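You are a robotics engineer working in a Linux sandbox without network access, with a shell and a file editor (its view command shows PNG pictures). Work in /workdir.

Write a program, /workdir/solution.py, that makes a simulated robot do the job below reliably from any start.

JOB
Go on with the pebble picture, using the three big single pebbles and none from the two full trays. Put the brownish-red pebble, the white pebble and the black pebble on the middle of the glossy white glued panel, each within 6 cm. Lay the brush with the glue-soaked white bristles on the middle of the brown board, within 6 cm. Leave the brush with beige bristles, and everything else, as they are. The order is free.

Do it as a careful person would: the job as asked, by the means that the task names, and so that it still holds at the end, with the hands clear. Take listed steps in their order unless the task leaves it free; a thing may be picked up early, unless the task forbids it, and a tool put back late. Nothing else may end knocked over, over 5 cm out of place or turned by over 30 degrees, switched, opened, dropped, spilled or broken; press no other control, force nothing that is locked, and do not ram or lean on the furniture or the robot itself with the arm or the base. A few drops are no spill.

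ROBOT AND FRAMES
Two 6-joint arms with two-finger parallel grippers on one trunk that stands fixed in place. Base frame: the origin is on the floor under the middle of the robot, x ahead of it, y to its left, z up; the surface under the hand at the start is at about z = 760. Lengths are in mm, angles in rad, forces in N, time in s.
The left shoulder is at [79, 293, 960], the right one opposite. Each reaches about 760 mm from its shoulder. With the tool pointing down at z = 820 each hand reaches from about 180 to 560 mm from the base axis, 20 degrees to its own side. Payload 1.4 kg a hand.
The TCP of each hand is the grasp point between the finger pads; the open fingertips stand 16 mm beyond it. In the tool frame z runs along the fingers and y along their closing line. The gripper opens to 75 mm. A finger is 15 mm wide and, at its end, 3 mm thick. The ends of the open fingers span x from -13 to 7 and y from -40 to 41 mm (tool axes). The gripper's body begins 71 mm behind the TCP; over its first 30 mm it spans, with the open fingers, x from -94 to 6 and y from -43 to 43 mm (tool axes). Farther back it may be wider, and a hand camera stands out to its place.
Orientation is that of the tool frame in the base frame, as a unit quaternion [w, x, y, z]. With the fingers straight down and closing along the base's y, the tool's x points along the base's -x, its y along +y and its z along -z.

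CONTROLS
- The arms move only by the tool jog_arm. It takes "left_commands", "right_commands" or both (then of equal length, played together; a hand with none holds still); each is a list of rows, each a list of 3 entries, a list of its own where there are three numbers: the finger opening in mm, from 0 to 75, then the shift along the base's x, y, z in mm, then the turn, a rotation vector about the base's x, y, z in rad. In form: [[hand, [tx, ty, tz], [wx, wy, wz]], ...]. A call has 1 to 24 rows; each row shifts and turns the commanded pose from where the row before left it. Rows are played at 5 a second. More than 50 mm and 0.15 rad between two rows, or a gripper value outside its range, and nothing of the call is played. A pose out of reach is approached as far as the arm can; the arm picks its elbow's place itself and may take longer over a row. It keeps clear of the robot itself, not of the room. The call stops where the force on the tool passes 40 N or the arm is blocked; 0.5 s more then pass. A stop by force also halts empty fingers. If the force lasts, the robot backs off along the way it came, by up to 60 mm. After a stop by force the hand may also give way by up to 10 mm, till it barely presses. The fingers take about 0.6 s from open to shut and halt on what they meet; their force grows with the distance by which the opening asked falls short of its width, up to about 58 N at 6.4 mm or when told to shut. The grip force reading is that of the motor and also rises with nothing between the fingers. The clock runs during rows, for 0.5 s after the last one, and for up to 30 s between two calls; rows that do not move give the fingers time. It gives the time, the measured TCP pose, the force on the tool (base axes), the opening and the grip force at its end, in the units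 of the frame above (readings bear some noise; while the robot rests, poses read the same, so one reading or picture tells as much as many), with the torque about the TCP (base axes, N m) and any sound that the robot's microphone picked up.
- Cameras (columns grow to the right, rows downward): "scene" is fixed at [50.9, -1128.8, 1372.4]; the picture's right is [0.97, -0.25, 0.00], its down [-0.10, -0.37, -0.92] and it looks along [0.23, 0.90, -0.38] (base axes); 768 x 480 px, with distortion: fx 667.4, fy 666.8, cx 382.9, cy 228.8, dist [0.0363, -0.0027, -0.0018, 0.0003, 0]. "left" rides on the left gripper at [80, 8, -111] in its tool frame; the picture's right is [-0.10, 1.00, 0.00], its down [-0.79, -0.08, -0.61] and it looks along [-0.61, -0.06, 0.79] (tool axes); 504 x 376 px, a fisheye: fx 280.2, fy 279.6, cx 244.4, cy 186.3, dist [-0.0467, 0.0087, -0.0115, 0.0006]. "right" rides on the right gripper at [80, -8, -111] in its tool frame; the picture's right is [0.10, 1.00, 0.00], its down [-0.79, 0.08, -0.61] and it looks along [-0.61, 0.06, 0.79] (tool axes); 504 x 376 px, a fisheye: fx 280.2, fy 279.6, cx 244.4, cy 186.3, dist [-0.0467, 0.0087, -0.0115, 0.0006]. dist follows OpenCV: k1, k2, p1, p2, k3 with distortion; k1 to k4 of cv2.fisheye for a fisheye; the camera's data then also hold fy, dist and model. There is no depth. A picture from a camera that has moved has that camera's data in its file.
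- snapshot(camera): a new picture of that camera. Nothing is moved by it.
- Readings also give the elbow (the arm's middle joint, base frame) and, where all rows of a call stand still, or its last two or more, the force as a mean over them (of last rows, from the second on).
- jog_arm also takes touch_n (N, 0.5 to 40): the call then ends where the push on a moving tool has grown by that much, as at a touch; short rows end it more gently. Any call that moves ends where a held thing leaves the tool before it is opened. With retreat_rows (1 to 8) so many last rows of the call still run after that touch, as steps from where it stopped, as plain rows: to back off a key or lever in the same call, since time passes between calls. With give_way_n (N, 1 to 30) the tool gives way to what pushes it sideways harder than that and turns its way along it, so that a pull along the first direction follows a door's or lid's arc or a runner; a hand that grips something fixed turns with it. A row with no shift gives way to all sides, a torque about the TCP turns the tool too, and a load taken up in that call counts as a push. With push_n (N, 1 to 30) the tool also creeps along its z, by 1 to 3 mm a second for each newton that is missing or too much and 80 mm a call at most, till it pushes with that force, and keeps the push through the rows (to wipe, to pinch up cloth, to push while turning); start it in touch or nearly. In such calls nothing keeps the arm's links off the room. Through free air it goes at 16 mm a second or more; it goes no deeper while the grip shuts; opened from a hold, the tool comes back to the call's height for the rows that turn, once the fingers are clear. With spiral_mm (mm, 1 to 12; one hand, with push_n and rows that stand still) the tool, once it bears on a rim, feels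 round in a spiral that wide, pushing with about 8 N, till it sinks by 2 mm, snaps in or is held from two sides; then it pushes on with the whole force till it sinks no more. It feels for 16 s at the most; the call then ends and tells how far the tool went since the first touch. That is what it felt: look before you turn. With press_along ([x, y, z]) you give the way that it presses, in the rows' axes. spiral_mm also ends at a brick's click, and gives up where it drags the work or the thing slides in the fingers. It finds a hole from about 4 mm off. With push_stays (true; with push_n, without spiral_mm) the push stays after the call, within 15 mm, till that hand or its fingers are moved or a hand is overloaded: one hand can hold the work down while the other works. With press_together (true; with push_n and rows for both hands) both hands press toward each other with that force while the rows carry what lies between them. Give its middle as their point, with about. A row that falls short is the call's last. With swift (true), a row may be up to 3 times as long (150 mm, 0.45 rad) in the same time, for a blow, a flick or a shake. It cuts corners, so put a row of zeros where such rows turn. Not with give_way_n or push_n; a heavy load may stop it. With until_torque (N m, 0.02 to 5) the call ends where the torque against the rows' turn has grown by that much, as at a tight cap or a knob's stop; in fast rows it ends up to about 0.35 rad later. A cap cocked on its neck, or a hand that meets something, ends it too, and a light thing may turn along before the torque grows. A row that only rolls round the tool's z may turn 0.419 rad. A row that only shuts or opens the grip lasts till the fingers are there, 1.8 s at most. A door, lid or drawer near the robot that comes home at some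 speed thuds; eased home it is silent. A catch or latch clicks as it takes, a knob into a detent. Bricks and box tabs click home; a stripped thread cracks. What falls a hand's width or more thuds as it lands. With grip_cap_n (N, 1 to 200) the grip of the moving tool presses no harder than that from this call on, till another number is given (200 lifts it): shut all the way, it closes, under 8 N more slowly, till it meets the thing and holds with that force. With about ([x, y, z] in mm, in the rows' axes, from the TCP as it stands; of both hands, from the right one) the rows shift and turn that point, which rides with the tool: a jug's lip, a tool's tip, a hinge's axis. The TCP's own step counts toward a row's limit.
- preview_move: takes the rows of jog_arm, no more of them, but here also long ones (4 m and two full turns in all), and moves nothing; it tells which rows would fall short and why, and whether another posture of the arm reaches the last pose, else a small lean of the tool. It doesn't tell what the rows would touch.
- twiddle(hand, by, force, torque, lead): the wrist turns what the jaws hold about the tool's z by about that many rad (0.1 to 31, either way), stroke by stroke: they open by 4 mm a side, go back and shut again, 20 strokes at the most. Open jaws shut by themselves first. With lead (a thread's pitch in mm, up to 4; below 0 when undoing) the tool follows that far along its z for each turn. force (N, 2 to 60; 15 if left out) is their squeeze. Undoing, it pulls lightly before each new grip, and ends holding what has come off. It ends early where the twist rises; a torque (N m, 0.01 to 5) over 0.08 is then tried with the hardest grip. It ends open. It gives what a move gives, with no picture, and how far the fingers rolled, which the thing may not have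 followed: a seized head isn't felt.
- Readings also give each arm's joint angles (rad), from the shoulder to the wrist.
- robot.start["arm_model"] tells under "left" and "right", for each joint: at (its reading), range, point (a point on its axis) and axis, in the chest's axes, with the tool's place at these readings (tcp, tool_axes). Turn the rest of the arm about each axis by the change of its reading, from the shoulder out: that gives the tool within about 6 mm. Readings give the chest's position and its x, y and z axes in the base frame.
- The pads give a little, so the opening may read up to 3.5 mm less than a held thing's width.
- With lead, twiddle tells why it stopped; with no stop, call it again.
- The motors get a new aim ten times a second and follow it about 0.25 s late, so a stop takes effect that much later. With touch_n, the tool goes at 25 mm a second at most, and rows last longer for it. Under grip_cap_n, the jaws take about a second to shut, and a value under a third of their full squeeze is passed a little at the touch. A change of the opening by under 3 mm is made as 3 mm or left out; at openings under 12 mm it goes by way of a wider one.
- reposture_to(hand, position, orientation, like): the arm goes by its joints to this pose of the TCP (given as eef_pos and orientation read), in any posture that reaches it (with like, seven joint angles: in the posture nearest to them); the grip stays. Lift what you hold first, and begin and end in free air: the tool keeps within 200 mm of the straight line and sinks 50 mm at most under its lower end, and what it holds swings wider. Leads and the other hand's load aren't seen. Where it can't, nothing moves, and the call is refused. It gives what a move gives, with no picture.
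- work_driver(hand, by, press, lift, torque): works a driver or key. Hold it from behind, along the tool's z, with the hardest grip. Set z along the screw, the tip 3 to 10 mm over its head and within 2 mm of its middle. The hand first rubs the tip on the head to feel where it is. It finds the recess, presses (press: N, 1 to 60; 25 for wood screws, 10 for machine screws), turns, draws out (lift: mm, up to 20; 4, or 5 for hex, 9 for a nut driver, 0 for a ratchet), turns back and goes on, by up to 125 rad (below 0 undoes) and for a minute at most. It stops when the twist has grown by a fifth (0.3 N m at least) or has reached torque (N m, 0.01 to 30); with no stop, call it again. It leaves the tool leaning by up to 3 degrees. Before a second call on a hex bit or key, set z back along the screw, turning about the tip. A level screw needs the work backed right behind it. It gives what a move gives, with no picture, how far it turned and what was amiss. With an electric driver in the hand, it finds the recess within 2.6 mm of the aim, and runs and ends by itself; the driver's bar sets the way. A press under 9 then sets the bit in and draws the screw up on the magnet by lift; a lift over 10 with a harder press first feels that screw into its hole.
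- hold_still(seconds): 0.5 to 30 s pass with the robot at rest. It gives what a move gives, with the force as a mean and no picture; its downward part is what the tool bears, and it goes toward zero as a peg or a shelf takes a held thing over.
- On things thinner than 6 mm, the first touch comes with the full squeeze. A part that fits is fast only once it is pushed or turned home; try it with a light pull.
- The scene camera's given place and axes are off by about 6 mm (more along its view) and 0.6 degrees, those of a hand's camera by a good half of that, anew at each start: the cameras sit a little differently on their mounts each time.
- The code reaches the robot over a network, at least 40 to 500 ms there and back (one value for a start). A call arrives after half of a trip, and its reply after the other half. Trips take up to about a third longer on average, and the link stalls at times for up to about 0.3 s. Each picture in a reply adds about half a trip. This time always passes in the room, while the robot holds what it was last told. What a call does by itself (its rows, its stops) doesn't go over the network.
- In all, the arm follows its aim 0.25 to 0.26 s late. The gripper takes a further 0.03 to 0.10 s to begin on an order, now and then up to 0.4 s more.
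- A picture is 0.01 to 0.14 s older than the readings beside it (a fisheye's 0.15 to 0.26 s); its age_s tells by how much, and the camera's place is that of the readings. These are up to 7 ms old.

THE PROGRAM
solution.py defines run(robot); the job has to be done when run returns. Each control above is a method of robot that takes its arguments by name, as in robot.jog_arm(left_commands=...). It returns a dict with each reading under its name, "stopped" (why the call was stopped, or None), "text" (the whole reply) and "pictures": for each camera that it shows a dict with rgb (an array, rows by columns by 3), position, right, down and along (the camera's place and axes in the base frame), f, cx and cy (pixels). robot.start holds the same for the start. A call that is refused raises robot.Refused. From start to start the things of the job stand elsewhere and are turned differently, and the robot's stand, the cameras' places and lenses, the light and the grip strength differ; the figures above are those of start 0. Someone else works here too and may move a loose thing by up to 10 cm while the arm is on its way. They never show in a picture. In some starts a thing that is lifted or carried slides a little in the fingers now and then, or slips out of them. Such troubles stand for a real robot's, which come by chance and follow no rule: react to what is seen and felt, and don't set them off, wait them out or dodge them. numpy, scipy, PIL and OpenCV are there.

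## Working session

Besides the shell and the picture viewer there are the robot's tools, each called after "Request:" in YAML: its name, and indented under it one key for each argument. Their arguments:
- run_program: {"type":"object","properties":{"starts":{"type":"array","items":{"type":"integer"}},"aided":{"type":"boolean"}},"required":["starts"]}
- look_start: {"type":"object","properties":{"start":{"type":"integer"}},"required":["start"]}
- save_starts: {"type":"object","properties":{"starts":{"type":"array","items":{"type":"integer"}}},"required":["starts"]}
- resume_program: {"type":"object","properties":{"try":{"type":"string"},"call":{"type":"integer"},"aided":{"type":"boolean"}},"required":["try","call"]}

Start 0 reads:
clock: 0.0
left_eef_pos: [359.0, 168.1, 934.3]
left_orientation: [0.005, 0.001, 1.0, 0.002]
left_force: [0.0, 0.0, 0.4]
left_moment: [0.01, -0.01, 0.04]
left_opening: 75.0
left_grip_force: 0.0
left_joint angles: [0.37, 0.368, 0.0, 1.567, 1.197, 1.578, 0.37]
left_elbow: [166.9, 258.1, 1206.1]
right_eef_pos: [304.9, -133.8, 994.3]
right_orientation: [0.0, -0.001, 1.0, 0.004]
right_force: [0.4, 0.0, -0.7]
right_moment: [0.01, 0.02, 0.0]
right_opening: 75.0
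right_grip_force: 0.0
right_joint angles: [0.518, 0.232, 0.0, 1.51, 1.396, 1.564, 0.517]
right_elbow: [130.1, -260.0, 1217.0]
chest position: [0.0, 0.2, 959.9]
chest axes: [[1.0, -0.0002, 0.0], [0.0002, 1.0, 0.0], [0.0, 0.0, 1.0]]
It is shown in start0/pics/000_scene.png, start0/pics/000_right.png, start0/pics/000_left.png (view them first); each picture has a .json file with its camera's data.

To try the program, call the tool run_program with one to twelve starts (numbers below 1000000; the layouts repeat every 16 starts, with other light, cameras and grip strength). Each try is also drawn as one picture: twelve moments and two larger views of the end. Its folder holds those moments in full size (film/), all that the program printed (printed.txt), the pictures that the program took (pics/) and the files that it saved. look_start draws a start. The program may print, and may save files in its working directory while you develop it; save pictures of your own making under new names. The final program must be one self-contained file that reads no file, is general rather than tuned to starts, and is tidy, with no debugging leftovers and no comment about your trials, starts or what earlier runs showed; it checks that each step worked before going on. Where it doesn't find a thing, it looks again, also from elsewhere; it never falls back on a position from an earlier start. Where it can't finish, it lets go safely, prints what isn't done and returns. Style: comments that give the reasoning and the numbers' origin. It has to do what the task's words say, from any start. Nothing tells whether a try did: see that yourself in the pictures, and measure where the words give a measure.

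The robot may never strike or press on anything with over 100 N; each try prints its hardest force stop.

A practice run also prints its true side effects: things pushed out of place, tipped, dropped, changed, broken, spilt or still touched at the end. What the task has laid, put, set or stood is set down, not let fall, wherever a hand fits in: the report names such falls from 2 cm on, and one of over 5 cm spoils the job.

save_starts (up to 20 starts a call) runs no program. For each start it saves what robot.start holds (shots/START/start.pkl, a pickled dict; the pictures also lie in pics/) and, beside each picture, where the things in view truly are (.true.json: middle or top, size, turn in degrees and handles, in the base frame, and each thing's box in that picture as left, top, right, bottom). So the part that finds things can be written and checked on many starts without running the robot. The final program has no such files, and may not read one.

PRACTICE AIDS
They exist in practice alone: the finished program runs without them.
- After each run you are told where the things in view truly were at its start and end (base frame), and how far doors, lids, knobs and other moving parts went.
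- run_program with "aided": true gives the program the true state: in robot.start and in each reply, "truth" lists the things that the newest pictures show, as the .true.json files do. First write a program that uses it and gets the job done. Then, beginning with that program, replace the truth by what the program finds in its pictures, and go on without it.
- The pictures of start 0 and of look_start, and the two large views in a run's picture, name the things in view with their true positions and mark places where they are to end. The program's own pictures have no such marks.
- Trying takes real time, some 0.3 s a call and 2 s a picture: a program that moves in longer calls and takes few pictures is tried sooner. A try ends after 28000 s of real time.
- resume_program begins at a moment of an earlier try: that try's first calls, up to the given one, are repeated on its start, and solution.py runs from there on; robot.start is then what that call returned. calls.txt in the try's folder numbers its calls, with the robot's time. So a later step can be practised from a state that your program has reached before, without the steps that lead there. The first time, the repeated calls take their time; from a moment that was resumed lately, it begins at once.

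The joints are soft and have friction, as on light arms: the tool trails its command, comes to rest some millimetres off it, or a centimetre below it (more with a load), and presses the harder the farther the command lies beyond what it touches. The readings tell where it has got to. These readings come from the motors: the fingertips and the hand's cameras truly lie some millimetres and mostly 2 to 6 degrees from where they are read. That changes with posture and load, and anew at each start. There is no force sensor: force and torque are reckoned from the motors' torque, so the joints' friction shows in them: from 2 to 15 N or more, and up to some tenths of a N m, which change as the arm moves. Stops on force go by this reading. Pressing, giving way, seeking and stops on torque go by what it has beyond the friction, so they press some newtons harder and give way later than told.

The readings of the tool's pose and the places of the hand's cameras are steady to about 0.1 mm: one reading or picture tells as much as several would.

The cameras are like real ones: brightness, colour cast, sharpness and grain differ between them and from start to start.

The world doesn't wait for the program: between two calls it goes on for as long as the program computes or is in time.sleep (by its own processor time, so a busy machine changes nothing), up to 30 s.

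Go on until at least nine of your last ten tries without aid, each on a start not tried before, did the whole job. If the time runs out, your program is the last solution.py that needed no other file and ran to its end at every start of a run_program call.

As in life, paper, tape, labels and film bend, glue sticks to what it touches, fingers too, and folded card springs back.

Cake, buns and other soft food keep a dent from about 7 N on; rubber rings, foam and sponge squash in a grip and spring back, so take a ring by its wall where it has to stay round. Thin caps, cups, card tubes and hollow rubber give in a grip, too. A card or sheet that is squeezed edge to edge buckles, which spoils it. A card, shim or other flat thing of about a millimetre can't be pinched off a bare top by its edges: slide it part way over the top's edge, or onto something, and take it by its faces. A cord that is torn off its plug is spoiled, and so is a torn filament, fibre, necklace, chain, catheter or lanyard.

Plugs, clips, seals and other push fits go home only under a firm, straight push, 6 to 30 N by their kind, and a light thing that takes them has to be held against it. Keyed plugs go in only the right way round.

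```bash
cd /workdir; ls -laR . | head -50; cat start0/pics/*.json; nproc; python3 -c "import cv2, numpy, scipy; print(cv2.__version__, numpy.__version__, scipy.__version__)"; python3 --version; pip list 2>/dev/null
```

```text
.:
total 16
drwxr-xr-x  4 agent agent 4096 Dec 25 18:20 .
drwxr-xr-x 22 root  root  4096 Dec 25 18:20 ..
drwxr-xr-x  2 agent agent 4096 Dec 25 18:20 pics
drwxr-xr-x  3 agent agent 4096 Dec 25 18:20 start0

./pics:
total 8
drwxr-xr-x 2 agent agent 4096 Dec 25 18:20 .
drwxr-xr-x 4 agent agent 4096 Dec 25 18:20 ..

./start0:
total 12
drwxr-xr-x 3 agent agent 4096 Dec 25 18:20 .
drwxr-xr-x 4 agent agent 4096 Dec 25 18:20 ..
drwxr-xr-x 2 agent agent 4096 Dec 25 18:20 pics

./start0/pics:
total 984
drwxr-xr-x 2 agent agent   4096 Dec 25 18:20 .
drwxr-xr-x 3 agent agent   4096 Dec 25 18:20 ..
-rw-r--r-- 1 agent agent    273 Jan  1  1970 000_left.json
-rw-r--r-- 1 agent agent 254881 Jan  1  1970 000_left.png
-rw-r--r-- 1 agent agent    274 Jan  1  1970 000_right.json
-rw-r--r-- 1 agent agent 252230 Jan  1  1970 000_right.png
-rw-r--r-- 1 agent agent    275 Jan  1  1970 000_scene.json
-rw-r--r-- 1 agent agent 473313 Jan  1  1970 000_scene.png
{"position": [277.8, 176.6, 1044.0], "right": [0.0991, 0.9951, 0.0026], "down": [0.7798, -0.0792, 0.621], "along": [0.6182, -0.0595, -0.7838], "f": 280.2, "cx": 244.4, "cy": 186.3, "fy": 279.6, "dist": [-0.0467, 0.0087, -0.0115, 0.0006], "model": "fisheye", "age_s": 0.215}{"position": [225.0, -143.2, 1105.2], "right": [-0.0997, 0.9949, 0.0072], "down": [0.7863, 0.0743, 0.6134], "along": [0.6099, 0.0668, -0.7897], "f": 280.2, "cx": 244.4, "cy": 186.3, "fy": 279.6, "dist": [-0.0467, 0.0087, -0.0115, 0.0006], "model": "fisheye", "age_s": 0.162}{"position": [50.9, -1128.8, 1372.4], "right": [0.9684, -0.2495, 0.0], "down":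 [-0.0952, -0.3697, -0.9243], "along": [0.2306, 0.895, -0.3818], "f": 667.4, "cx": 382.9, "cy": 228.8, "fy": 666.8, "dist": [0.0363, -0.0027, -0.0018, 0.0003, 0], "model": "radial", "age_s": 0.029}2
4.12.0 2.3.5 1.16.1
Python 3.13.15
```

View /workdir/start0/pics/000_scene.png

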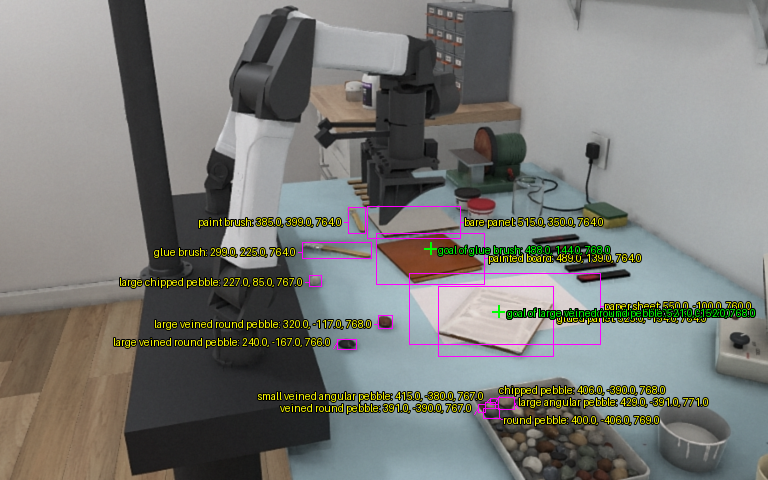

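View /workdir/start0/pics/000_right.png

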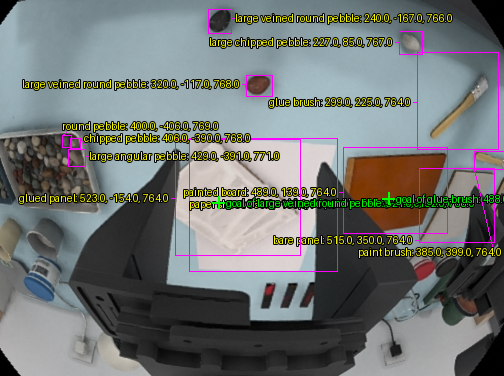

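View /workdir/start0/pics/000_left.png

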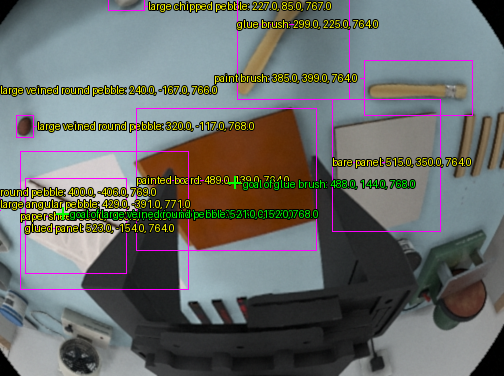

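Request:
save_starts:
  starts: [0,1,2,3,4,5,6,7,8,9,10,11,12,13,14,15]

```text
shots/0: start.pkl, pics/000_scene.true.json, pics/000_right.true.json, pics/000_left.true.json
shots/1: start.pkl, pics/000_scene.true.json, pics/000_right.true.json, pics/000_left.true.json
shots/2: start.pkl, pics/000_scene.true.json, pics/000_right.true.json, pics/000_left.true.json
shots/3: start.pkl, pics/000_scene.true.json, pics/000_right.true.json, pics/000_left.true.json
shots/4: start.pkl, pics/000_scene.true.json, pics/000_right.true.json, pics/000_left.true.json
shots/5: start.pkl, pics/000_scene.true.json, pics/000_right.true.json, pics/000_left.true.json
shots/6: start.pkl, pics/000_scene.true.json, pics/000_right.true.json, pics/000_left.true.json
shots/7: start.pkl, pics/000_scene.true.json, pics/000_right.true.json, pics/000_left.true.json
shots/8: start.pkl, pics/000_scene.true.json, pics/000_right.true.json, pics/000_left.true.json
shots/9: start.pkl, pics/000_scene.true.json, pics/000_right.true.json, pics/000_left.true.json
shots/10: start.pkl, pics/000_scene.true.json, pics/000_right.true.json, pics/000_left.true.json
shots/11: start.pkl, pics/000_scene.true.json, pics/000_right.true.json, pics/000_left.true.json
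shots/12: start.pkl, pics/000_scene.true.json, pics/000_right.true.json, pics/000_left.true.json
shots/13: start.pkl, pics/000_scene.true.json, pics/000_right.true.json, pics/000_left.true.json
shots/14: start.pkl, pics/000_scene.true.json, pics/000_right.true.json, pics/000_left.true.json
shots/15: start.pkl, pics/000_scene.true.json, pics/000_right.true.json, pics/000_left.true.json
```

```bash
cd /workdir; ls shots/0 shots/0/pics; cat shots/0/pics/000_scene.true.json; python3 -c "
import pickle
d=pickle.load(open('shots/0/start.pkl','rb'))
for k,v in d.items():
    if k=='pictures':
        for c,p in v.items(): print(c,{a:(b if a!='rgb' else b.shape) for a,b in p.items()})
    else: print(repr(k),v)
"
```

```text
shots/0:
pics
start.pkl

shots/0/pics:
000_left.json
000_left.png
000_left.true.json
000_right.json
000_right.png
000_right.true.json
000_scene.json
000_scene.png
000_scene.true.json
{"time_s": 0.0, "things": [{"name": "large veined round pebble", "centre": [320.0, -117.0, 768.0], "size": [31.0, 24.0, 17.0], "yaw": -68.0, "tilt": 0, "foot_top_z": [760.0, 777.0], "box": [378, 315, 392, 328]}, {"name": "glued panel", "top": [521.0, -152.0, 768.0], "size": [144.0, 186.0], "yaw": 137.0}, {"name": "large chipped pebble", "centre": [227.0, 85.0, 767.0], "size": [30.0, 23.0, 15.0], "yaw": -111.0, "tilt": 0, "foot_top_z": [760.0, 775.0], "box": [309, 275, 321, 286]}, {"name": "large veined round pebble", "centre": [240.0, -167.0, 766.0], "size": [31.0, 22.0, 12.0], "yaw": 148.0, "tilt": 0, "foot_top_z": [760.0, 772.0], "box": [337, 339, 356, 349]}, {"name": "glue brush", "centre": [299.0, 225.0, 764.0], "size": [165.0, 24.0, 9.0], "yaw": 142.0, "tilt": 0, "foot_top_z": [759.0, 769.0], "box": [302, 242, 371, 258]}, {"name": "brown board", "top": [488.0, 144.0, 768.0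], "size": [160.0, 180.0], "yaw": 8.0}, {"name": "painted board", "centre": [489.0, 139.0, 764.0], "size": [170.0, 200.0, 8.0], "yaw": 8.0, "tilt": 0, "foot_top_z": [760.0, 768.0], "box": [376, 233, 484, 284]}, {"name": "paint brush", "centre": [385.0, 399.0, 764.0], "size": [165.0, 19.0, 9.0], "yaw": 88.0, "tilt": 0, "foot_top_z": [759.0, 769.0], "box": [348, 207, 365, 233]}, {"name": "bare panel", "centre": [515.0, 350.0, 764.0], "size": [149.0, 191.0, 8.0], "yaw": -88.0, "tilt": 0, "foot_top_z": [760.0, 768.0], "box": [367, 206, 460, 238]}, {"name": "glued panel", "centre": [523.0, -154.0, 764.0], "size": [155.0, 191.0, 8.0], "yaw": 137.0, "tilt": 0, "foot_top_z": [760.0, 768.0], "box": [438, 286, 553, 356]}, {"name": "paper sheet", "centre": [550.0, -100.0, 760.0], "corners": [[698.0, -205.0, 761.0], [699.0, 5.0, 760.0], [402.0, 5.0, 760.0], [401.0, -205.0, 761.0]], "top_z": 761.0, "own_corners": [[402.0, 5.0, 760.0], [401.0, -205.0, 761.0], [698.0, -205.0, 761.0], [699.0, 5.0, 760.0]], "lies_open": 1.0, "box": [409, 273, 600, 344]}, {"name": "veined round pebble", "centre": [391.0, -390.0, 767.0], "size": [15.0, 11.0, 6.0], "yaw": 66.0, "tilt": 0, "foot_top_z": [764.0, 770.0], "box": [478, 404, 485, 412]}, {"name": "small veined angular pebble", "centre": [415.0, -380.0, 767.0], "size": [9.0, 9.0, 6.0], "yaw": 22.0, "tilt": 0, "foot_top_z": [764.0, 770.0], "box": [490, 398, 498, 404]}, {"name": "chipped pebble", "centre": [406.0, -390.0, 768.0], "size": [17.0, 14.0, 8.0], "yaw": 111.0, "tilt": 0, "foot_top_z": [764.0, 772.0], "box": [485, 402, 495, 408]}, {"name": "large angular pebble", "centre": [429.0, -391.0, 771.0], "size": [30.0, 20.0, 15.0], "yaw": -136.0, "tilt": 0, "foot_top_z": [764.0, 779.0], "box": [498, 397, 514, 409]}, {"name": "round pebble", "centre":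 [400.0, -406.0, 769.0], "size": [21.0, 15.0, 10.0], "yaw": -29.0, "tilt": 0, "foot_top_z": [764.0, 774.0], "box": [483, 408, 499, 418]}]}'stopped' None
'text' clock: 0.0
left_eef_pos: [359.0, 168.1, 934.3]
left_orientation: [0.005, 0.001, 1.0, 0.002]
left_force: [0.0, 0.0, 0.4]
left_moment: [0.01, -0.01, 0.04]
left_opening: 75.0
left_grip_force: 0.0
left_joint angles: [0.37, 0.368, 0.0, 1.567, 1.197, 1.578, 0.37]
left_elbow: [166.9, 258.1, 1206.1]
right_eef_pos: [304.9, -133.8, 994.3]
right_orientation: [0.0, -0.001, 1.0, 0.004]
right_force: [0.4, 0.0, -0.7]
right_moment: [0.01, 0.02, 0.0]
right_opening: 75.0
right_grip_force: 0.0
right_joint angles: [0.518, 0.232, 0.0, 1.51, 1.396, 1.564, 0.517]
right_elbow: [130.1, -260.0, 1217.0]
chest position: [0.0, 0.2, 959.9]
chest axes: [[1.0, -0.0002, 0.0], [0.0002, 1.0, 0.0], [0.0, 0.0, 1.0]]
'clock' 0.0
'left_eef_pos' [359.0, 168.1, 934.3]
'left_orientation' [0.005, 0.001, 1.0, 0.002]
'left_force' [0.0, 0.0, 0.4]
'left_moment' [0.01, -0.01, 0.04]
'left_opening' 75.0
'left_grip_force' 0.0
'left_joint angles' [0.37, 0.368, 0.0, 1.567, 1.197, 1.578, 0.37]
'left_elbow' [166.9, 258.1, 1206.1]
'right_eef_pos' [304.9, -133.8, 994.3]
'right_orientation' [0.0, -0.001, 1.0, 0.004]
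'right_force' [0.4, 0.0, -0.7]
'right_moment' [0.01, 0.02, 0.0]
'right_opening' 75.0
'right_grip_force' 0.0
'right_joint angles' [0.518, 0.232, 0.0, 1.51, 1.396, 1.564, 0.517]
'right_elbow' [130.1, -260.0, 1217.0]
'chest position' [0.0, 0.2, 959.9]
'chest axes' [[1.0, -0.0002, 0.0], [0.0002, 1.0, 0.0], [0.0, 0.0, 1.0]]
scene {'position': array([   50.9, -1128.8,  1372.4]), 'right': array([ 0.9684, -0.2495,  0.    ]), 'down': array([-0.0952, -0.3697, -0.9243]), 'along': array([ 0.2306,  0.895 , -0.3818]), 'f': 667.4, 'cx': 382.9, 'cy': 228.8, 'fy': 666.8, 'dist': array([ 0.0363, -0.0027, -0.0018,  0.0003,  0.    ]), 'model': 'radial', 'age_s': 0.029, 'rgb': (480, 768, 3)}
right {'position': array([ 225. , -143.2, 1105.2]), 'right': array([-0.0997,  0.9949,  0.0072]), 'down': array([0.7863, 0.0743, 0.6134]), 'along': array([ 0.6099,  0.0668, -0.7897]), 'f': 280.2, 'cx': 244.4, 'cy': 186.3, 'fy': 279.6, 'dist': array([-0.0467,  0.0087, -0.0115,  0.0006]), 'model': 'fisheye', 'age_s': 0.162, 'rgb': (376, 504, 3)}
left {'position': array([ 277.8,  176.6, 1044. ]), 'right': array([0.0991, 0.9951, 0.0026]), 'down': array([ 0.7798, -0.0792,  0.621 ]), 'along': array([ 0.6182, -0.0595, -0.7838]), 'f': 280.2, 'cx': 244.4, 'cy': 186.3, 'fy': 279.6, 'dist': array([-0.0467,  0.0087, -0.0115,  0.0006]), 'model': 'fisheye', 'age_s': 0.215, 'rgb': (376, 504, 3)}
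'arm_model' {'left': {'at': [0.37036, 0.36844, 0.0, 1.56696, 1.19712, 1.5776, 0.36931], 'range': [[-2.58309, 3.01942], [-1.53589, 2.05949], [0.0, 0.0], [0.03491, 3.05433], [-1.53589, 1.53589], [0.03491, 3.10669], [-2.05949, 2.05949]], 'point': [[60.0, 300.0, -40.9], [78.6, 292.7, 0.0], [78.6, 292.7, 0.0], [167.3, 258.3, 246.3], [400.6, 167.7, 215.0], [438.0, 153.2, 141.4], [401.6, 167.6, 105.7]], 'axis': [[0.0, 0.0, -1.0], [0.362, 0.9322, 0.0], [0.0, 0.0, 0.0], [0.362, 0.9322, 0.0], [0.362, 0.9322, 0.0], [0.9321, -0.362, 0.0091], [-0.011, -0.0031, 0.9999]], 'slides': [False, False, False, False, False, False, False], 'tcp': [359.0, 168.0, -25.8], 'tool_axes': [[-0.9999, 0.001, -0.011], [0.001, 1.0, 0.0031], [0.011, 0.0031, -0.9999]]}, 'right': {'at': [0.51854, 0.23161, 0.0, 1.50936, 1.39574, 1.56329, 0.51574], 'range': [[-2.58309, 3.01942], [-1.53589, 2.05949], [0.0, 0.0], [0.03491, 3.05433], [-1.53589, 1.53589], [0.03491, 3.10669], [-2.05949, 2.05949]], 'point': [[60.0, -300.0, -40.9], [77.4, -290.1, 0.0], [77.4, -290.1, 0.0], [130.0, -260.0, 256.9], [348.5, -135.3, 274.6], [383.2, -115.6, 200.8], [348.9, -134.9, 165.3]], 'axis': [[0.0, 0.0, 1.0], [-0.4956, 0.8686, 0.0], [0.0, 0.0, 0.0], [-0.4956, 0.8686, 0.0], [-0.4956, 0.8686, 0.0], [-0.8685, -0.4956, -0.0049], [0.0006, 0.0089, -1.0]], 'slides': [False, False, False, False, False, False, False], 'tcp': [305.0, -133.8, 34.3], 'tool_axes': [[-1.0, -0.0027, -0.0006], [-0.0027, 1.0, 0.0089], [0.0006, 0.0089, -1.0]]}}
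```

```bash
cd /workdir; python3 -c "
import json,pickle,numpy as np
for s in range(16):
    d=pickle.load(open(f'shots/{s}/start.pkl','rb'))
    print('==',s,d['left_eef_pos'],d['right_eef_pos'],d['chest position'],d['pictures']['scene']['position'], d['pictures']['scene']['f'], d['pictures']['left']['f'])
    seen={}
    for c in ('scene','left','right'):
        for t in json.load(open(f'shots/{s}/pics/000_{c}.true.json'))['things']:
            k=(t['name'],tuple(t.get('centre',t.get('top'))))
            seen.setdefault(k,[t,[]])[1].append(c[0])
    for k,(t,c) in sorted(seen.items()):
        if 'pebble' in k[0] and t['foot_top_z'][0]>762: continue
        print('   ',k,t.get('size'),t.get('yaw'),''.join(c))
"
python3 -c "
import pickle,numpy as np,cv2
for g in range(4):
    rows=[]
    for s in range(g*4,g*4+4):
        d=pickle.load(open(f'/workdir/shots/{s}/start.pkl','rb'))['pictures']
        im=np.zeros((480,768+504*2,3),np.uint8)
        im[:,:768]=d['scene']['rgb']; im[:376,768:768+504]=d['right']['rgb']; im[:376,768+504:]=d['left']['rgb']
        cv2.putText(im,str(s),(800,440),0,1.5,(255,255,0),2)
        rows.append(im)
    cv2.imwrite(f'/tmp/g{g}.png',np.vstack(rows)[:,:,::-1])
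"
```

```text
== 0 [359.0, 168.1, 934.3] [304.9, -133.8, 994.3] [0.0, 0.2, 959.9] [   50.9 -1128.8  1372.4] 667.4 280.2
    ('bare panel', (515.0, 350.0, 764.0)) [149.0, 191.0, 8.0] -88.0 slr
    ('brown board', (488.0, 144.0, 768.0)) [160.0, 180.0] 8.0 slr
    ('glue brush', (299.0, 225.0, 764.0)) [165.0, 24.0, 9.0] 142.0 slr
    ('glued panel', (521.0, -152.0, 768.0)) [144.0, 186.0] 137.0 slr
    ('glued panel', (523.0, -154.0, 764.0)) [155.0, 191.0, 8.0] 137.0 slr
    ('large chipped pebble', (227.0, 85.0, 767.0)) [30.0, 23.0, 15.0] -111.0 slr
    ('large veined round pebble', (240.0, -167.0, 766.0)) [31.0, 22.0, 12.0] 148.0 slr
    ('large veined round pebble', (320.0, -117.0, 768.0)) [31.0, 24.0, 17.0] -68.0 slr
    ('paint brush', (385.0, 399.0, 764.0)) [165.0, 19.0, 9.0] 88.0 slr
    ('painted board', (489.0, 139.0, 764.0)) [170.0, 200.0, 8.0] 8.0 slr
    ('paper sheet', (550.0, -100.0, 760.0)) None None slr
== 1 [353.3, 173.8, 934.3] [303.8, -138.6, 986.9] [0.1, 0.0, 960.0] [ 638.  -812.2 1080.8] 667.4 280.2
    ('bare panel', (515.0, 350.0, 764.0)) [149.0, 191.0, 8.0] -88.0 slr
    ('brown board', (536.0, 138.0, 768.0)) [160.0, 180.0] -103.0 slr
    ('glue brush', (295.0, 247.0, 764.0)) [165.0, 24.0, 9.0] 87.0 slr
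    ('glued panel', (568.0, -135.0, 764.0)) [155.0, 191.0, 8.0] -28.0 slr
    ('glued panel', (571.0, -136.0, 768.0)) [144.0, 186.0] -28.0 slr
    ('large chipped pebble', (341.0, 18.0, 767.0)) [30.0, 23.0, 15.0] 102.0 slr
    ('large veined round pebble', (244.0, -175.0, 766.0)) [31.0, 22.0, 12.0] -154.0 slr
    ('large veined round pebble', (360.0, -96.0, 768.0)) [31.0, 24.0, 17.0] -125.0 slr
    ('paint brush', (385.0, 399.0, 764.0)) [165.0, 19.0, 9.0] 88.0 slr
    ('painted board', (531.0, 139.0, 764.0)) [170.0, 200.0, 8.0] -103.0 slr
    ('paper sheet', (550.0, -100.0, 760.0)) None None slr
== 2 [374.6, 182.9, 933.3] [260.5, -77.3, 1011.8] [0.0, 0.0, 959.9] [ 544.5 -753.4 1201.6] 667.4 280.2
    ('bare panel', (515.0, 400.0, 764.0)) [149.0, 191.0, 8.0] -88.0 slr
    ('brown board', (559.0, 167.0, 768.0)) [160.0, 180.0] -101.0 slr
    ('glue brush', (241.0, 160.0, 764.0)) [165.0, 24.0, 9.0] -110.0 slr
    ('glued panel', (482.0, -98.0, 768.0)) [144.0, 186.0] 135.0 slr
    ('glued panel', (484.0, -100.0, 764.0)) [155.0, 191.0, 8.0] 135.0 slr
    ('large chipped pebble', (305.0, 12.0, 767.0)) [30.0, 23.0, 15.0] -134.0 slr
    ('large veined round pebble', (182.0, -146.0, 766.0)) [31.0, 22.0, 12.0] 53.0 slr
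    ('large veined round pebble', (250.0, -9.0, 768.0)) [31.0, 24.0, 17.0] -140.0 slr
    ('lid', (680.0, 360.0, 806.0)) [72.0, 72.0, 10.0] -90.0 slr
    ('paint brush', (385.0, 449.0, 764.0)) [165.0, 19.0, 9.0] 88.0 slr
    ('painted board', (554.0, 168.0, 764.0)) [170.0, 200.0, 8.0] -101.0 slr
    ('paper sheet', (550.0, -50.0, 760.0)) None None slr
    ('red paint pot', (680.0, 360.0, 784.0)) [64.0, 64.0, 47.0] -90.0 slr
== 3 [356.9, 170.2, 933.7] [324.5, -81.5, 933.7] [-0.1, -0.0, 960.0] [ 151.7  965.9 1075.7] 667.4 280.2
    ('bare panel', (515.0, 400.0, 764.0)) [149.0, 191.0, 8.0] -88.0 slr
    ('brown board', (493.0, 148.0, 768.0)) [160.0, 180.0] 96.0 slr
    ('glue brush', (291.0, 308.0, 764.0)) [165.0, 24.0, 9.0] 93.0 slr
    ('glued panel', (493.0, -120.0, 764.0)) [155.0, 191.0, 8.0] -36.0 slr
    ('glued panel', (495.0, -122.0, 768.0)) [144.0, 186.0] -36.0 slr
    ('large chipped pebble', (356.0, 56.0, 767.0)) [30.0, 23.0, 15.0] -1.0 slr
    ('large veined round pebble', (226.0, -119.0, 766.0)) [31.0, 22.0, 12.0] 99.0 slr
    ('large veined round pebble', (313.0, -28.0, 768.0)) [31.0, 24.0, 17.0] -154.0 slr
    ('paint brush', (385.0, 449.0, 764.0)) [165.0, 19.0, 9.0] 88.0 slr
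    ('painted board', (498.0, 148.0, 764.0)) [170.0, 200.0, 8.0] 96.0 slr
    ('paper sheet', (550.0, -50.0, 760.0)) None None slr
== 4 [368.0, 138.7, 933.6] [293.9, -156.4, 989.8] [-0.0, -0.0, 960.1] [ 547.4 -764.  1255.5] 667.4 280.2
    ('bare panel', (565.0, 350.0, 764.0)) [149.0, 191.0, 8.0] -88.0 slr
    ('brown board', (627.0, 127.0, 768.0)) [160.0, 180.0] 114.0 slr
    ('glue brush', (409.0, 162.0, 764.0)) [165.0, 24.0, 9.0] 57.0 slr
    ('glued panel', (602.0, -125.0, 768.0)) [144.0, 186.0] -95.0 slr
    ('glued panel', (602.0, -122.0, 764.0)) [155.0, 191.0, 8.0] -95.0 slr
    ('large chipped pebble', (372.0, -37.0, 767.0)) [30.0, 23.0, 15.0] 102.0 slr
    ('large veined round pebble', (252.0, -158.0, 766.0)) [31.0, 22.0, 12.0] -155.0 slr
    ('large veined round pebble', (281.0, -29.0, 768.0)) [31.0, 24.0, 17.0] 102.0 slr
    ('paint brush', (435.0, 399.0, 764.0)) [165.0, 19.0, 9.0] 88.0 slr
    ('painted board', (632.0, 129.0, 764.0)) [170.0, 200.0, 8.0] 114.0 slr
    ('paper sheet', (600.0, -100.0, 760.0)) None None slr
== 5 [305.0, 136.4, 987.5] [253.7, -98.0, 1013.7] [0.0, -0.0, 960.2] [ 919.6 -501.6 1210. ] 582.9 280.2
    ('brown board', (537.0, 237.0, 768.0)) [160.0, 180.0] 168.0 slr
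    ('glue brush', (277.0, 209.0, 764.0)) [165.0, 24.0, 9.0] 5.0 slr
    ('glued panel', (555.0, -51.0, 768.0)) [144.0, 186.0] 162.0 slr
    ('large chipped pebble', (256.0, 72.0, 767.0)) [30.0, 23.0, 15.0] -47.0 slr
    ('large veined round pebble', (356.0, 7.0, 768.0)) [31.0, 24.0, 17.0] 126.0 slr
    ('large veined round pebble', (391.0, -227.0, 766.0)) [31.0, 22.0, 12.0] 177.0 slr
    ('painted board', (538.0, 242.0, 764.0)) [170.0, 200.0, 8.0] 168.0 slr
== 6 [340.5, 201.4, 933.1] [362.3, -155.0, 933.6] [0.1, 0.3, 960.1] [  39.  1202.1 1297.8] 667.4 280.2
    ('brown board', (606.0, 191.0, 768.0)) [160.0, 180.0] -75.0 slr
    ('glue brush', (278.0, 260.0, 764.0)) [165.0, 24.0, 9.0] 159.0 slr
    ('glued panel', (600.0, -87.0, 768.0)) [144.0, 186.0] 39.0 slr
    ('large chipped pebble', (229.0, 115.0, 767.0)) [30.0, 23.0, 15.0] -175.0 slr
    ('large veined round pebble', (263.0, -201.0, 766.0)) [31.0, 22.0, 12.0] -154.0 slr
    ('large veined round pebble', (285.0, -106.0, 768.0)) [31.0, 24.0, 17.0] 109.0 slr
== 7 [357.5, 317.9, 933.4] [320.1, -84.3, 964.2] [-0.1, -0.1, 959.8] [   3.6  915.5 1055.2] 667.4 280.2
    ('bare panel', (515.0, 450.0, 764.0)) [149.0, 191.0, 8.0] -88.0 slr
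    ('brown board', (547.0, 213.0, 768.0)) [160.0, 180.0] -92.0 slr
    ('glue brush', (323.0, 278.0, 764.0)) [165.0, 24.0, 9.0] -130.0 slr
    ('glued panel', (561.0, -20.0, 764.0)) [155.0, 191.0, 8.0] -79.0 slr
    ('glued panel', (562.0, -23.0, 768.0)) [144.0, 186.0] -79.0 slr
    ('large chipped pebble', (249.0, 117.0, 767.0)) [30.0, 23.0, 15.0] -59.0 slr
    ('large veined round pebble', (273.0, -54.0, 766.0)) [31.0, 22.0, 12.0] 81.0 slr
    ('large veined round pebble', (295.0, 3.0, 768.0)) [31.0, 24.0, 17.0] 138.0 slr
    ('paint brush', (385.0, 499.0, 764.0)) [165.0, 19.0, 9.0] 88.0 slr
    ('painted board', (542.0, 213.0, 764.0)) [170.0, 200.0, 8.0] -92.0 slr
    ('paper sheet', (550.0, 0.0, 760.0)) None None slr
== 8 [322.5, 81.0, 934.2] [358.1, -164.5, 933.9] [-0.0, 0.2, 960.0] [ 198.9  748.8 1252.9] 644.1 280.2
    ('brown board', (523.0, 161.0, 768.0)) [160.0, 180.0] 96.0 slr
    ('glue brush', (327.0, 173.0, 764.0)) [165.0, 24.0, 9.0] -90.0 slr
    ('glued panel', (569.0, -93.0, 768.0)) [144.0, 186.0] 172.0 slr
    ('large chipped pebble', (254.0, 51.0, 767.0)) [30.0, 23.0, 15.0] 132.0 slr
    ('large veined round pebble', (236.0, -129.0, 768.0)) [31.0, 24.0, 17.0] 102.0 slr
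    ('large veined round pebble', (262.0, -289.0, 766.0)) [31.0, 22.0, 12.0] 149.0 slr
== 9 [329.0, 216.4, 1001.7] [314.5, -112.7, 979.3] [0.1, 0.1, 960.2] [  -3.1 -720.5 1169.6] 667.4 280.2
    ('brown board', (597.0, 131.0, 768.0)) [160.0, 180.0] 11.0 slr
    ('glue brush', (308.0, 199.0, 764.0)) [165.0, 24.0, 9.0] -155.0 slr
    ('glued panel', (578.0, -97.0, 768.0)) [144.0, 186.0] 99.0 slr
    ('large chipped pebble', (291.0, 118.0, 767.0)) [30.0, 23.0, 15.0] -54.0 slr
    ('large veined round pebble', (254.0, -46.0, 766.0)) [31.0, 22.0, 12.0] 157.0 slr
    ('large veined round pebble', (370.0, -12.0, 768.0)) [31.0, 24.0, 17.0] 108.0 slr
== 10 [304.7, 138.4, 967.5] [311.4, -116.4, 999.1] [-0.0, 0.1, 960.1] [ 699.4 -777.3 1099. ] 667.4 280.2
    ('brown board', (619.0, 189.0, 768.0)) [160.0, 180.0] 8.0 slr
    ('glue brush', (284.0, 262.0, 764.0)) [165.0, 24.0, 9.0] -18.0 slr
    ('glued panel', (611.0, -77.0, 768.0)) [144.0, 186.0] 98.0 slr
    ('large chipped pebble', (203.0, -15.0, 767.0)) [30.0, 23.0, 15.0] 130.0 slr
    ('large veined round pebble', (332.0, 17.0, 768.0)) [31.0, 24.0, 17.0] 5.0 slr
    ('large veined round pebble', (356.0, -258.0, 766.0)) [31.0, 22.0, 12.0] 112.0 slr
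    ('paper sheet', (550.0, -50.0, 760.0)) None None slr
== 11 [304.0, 139.6, 1005.9] [311.0, -118.2, 1000.4] [0.1, -0.1, 960.2] [ 322.1 -890.6 1060.6] 640.8 280.2
    ('brown board', (593.0, 180.0, 768.0)) [160.0, 180.0] 177.0 slr
    ('glue brush', (266.0, 241.0, 764.0)) [165.0, 24.0, 9.0] -33.0 slr
    ('glued panel', (533.0, -57.0, 768.0)) [144.0, 186.0] -96.0 slr
    ('glued panel', (533.0, -54.0, 764.0)) [155.0, 191.0, 8.0] -96.0 slr
    ('large chipped pebble', (257.0, 140.0, 767.0)) [30.0, 23.0, 15.0] -117.0 slr
    ('large veined round pebble', (201.0, -250.0, 766.0)) [31.0, 22.0, 12.0] -164.0 slr
    ('large veined round pebble', (314.0, -81.0, 768.0)) [31.0, 24.0, 17.0] -39.0 slr
    ('paper sheet', (550.0, -50.0, 760.0)) None None slr
== 12 [361.4, 156.7, 933.1] [260.2, -77.7, 982.3] [0.1, -0.2, 959.9] [ 161.1 -806.  1057.2] 614.3 280.2
    ('bare panel', (515.0, 400.0, 764.0)) [149.0, 191.0, 8.0] -88.0 slr
    ('brown board', (475.0, 168.0, 768.0)) [160.0, 180.0] 7.0 slr
    ('glue brush', (209.0, 229.0, 764.0)) [165.0, 24.0, 9.0] -83.0 slr
    ('glued panel', (588.0, -98.0, 764.0)) [155.0, 191.0, 8.0] 85.0 slr
    ('glued panel', (588.0, -95.0, 768.0)) [144.0, 186.0] 85.0 slr
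    ('large chipped pebble', (355.0, 6.0, 767.0)) [30.0, 23.0, 15.0] -36.0 slr
    ('large veined round pebble', (244.0, -197.0, 766.0)) [31.0, 22.0, 12.0] -168.0 slr
    ('large veined round pebble', (295.0, -35.0, 768.0)) [31.0, 24.0, 17.0] 72.0 slr
    ('paint brush', (385.0, 449.0, 764.0)) [165.0, 19.0, 9.0] 88.0 slr
    ('painted board', (476.0, 163.0, 764.0)) [170.0, 200.0, 8.0] 7.0 slr
    ('paper sheet', (550.0, -50.0, 760.0)) None None slr
== 13 [323.6, 225.5, 1000.6] [320.7, -93.5, 974.7] [0.1, -0.1, 959.9] [ 710.   862.4 1206. ] 667.4 280.2
    ('brown board', (610.0, 212.0, 768.0)) [160.0, 180.0] -104.0 slr
    ('glue brush', (274.0, 295.0, 764.0)) [165.0, 24.0, 9.0] 134.0 slr
    ('glued panel', (539.0, -84.0, 768.0)) [144.0, 186.0] -93.0 slr
    ('glued panel', (539.0, -81.0, 764.0)) [155.0, 191.0, 8.0] -93.0 slr
    ('large chipped pebble', (348.0, -9.0, 767.0)) [30.0, 23.0, 15.0] -135.0 slr
    ('large veined round pebble', (218.0, -88.0, 766.0)) [31.0, 22.0, 12.0] 63.0 slr
    ('large veined round pebble', (260.0, 30.0, 768.0)) [31.0, 24.0, 17.0] -78.0 slr
== 14 [363.0, 151.2, 933.3] [301.7, -141.3, 960.7] [0.0, -0.0, 960.1] [ 448.6  857.7 1204.8] 667.4 280.2
    ('brown board', (505.0, 154.0, 768.0)) [160.0, 180.0] -174.0 slr
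    ('glue brush', (226.0, 269.0, 764.0)) [165.0, 24.0, 9.0] -122.0 slr
    ('glued panel', (486.0, -95.0, 764.0)) [155.0, 191.0, 8.0] -64.0 slr
    ('glued panel', (487.0, -98.0, 768.0)) [144.0, 186.0] -64.0 slr
    ('large chipped pebble', (327.0, 91.0, 767.0)) [30.0, 23.0, 15.0] -117.0 slr
    ('large veined round pebble', (269.0, -47.0, 768.0)) [31.0, 24.0, 17.0] 44.0 slr
    ('large veined round pebble', (273.0, -224.0, 766.0)) [31.0, 22.0, 12.0] -144.0 slr
    ('painted board', (504.0, 159.0, 764.0)) [170.0, 200.0, 8.0] -174.0 slr
== 15 [319.4, 103.0, 933.8] [325.3, -222.5, 1000.9] [-0.0, -0.1, 960.0] [ 740.1  684.  1041.3] 667.4 280.2
    ('brown board', (543.0, 112.0, 768.0)) [160.0, 180.0] 73.0 slr
    ('glue brush', (334.0, 189.0, 764.0)) [165.0, 24.0, 9.0] 40.0 slr
    ('glued panel', (545.0, -124.0, 764.0)) [155.0, 191.0, 8.0] -13.0 slr
    ('glued panel', (548.0, -125.0, 768.0)) [144.0, 186.0] -13.0 slr
    ('large chipped pebble', (375.0, 25.0, 767.0)) [30.0, 23.0, 15.0] 126.0 slr
    ('large veined round pebble', (395.0, -220.0, 768.0)) [31.0, 24.0, 17.0] 115.0 slr
    ('large veined round pebble', (414.0, -284.0, 766.0)) [31.0, 22.0, 12.0] 53.0 slr
    ('painted board', (548.0, 110.0, 764.0)) [170.0, 200.0, 8.0] 73.0 slr
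```

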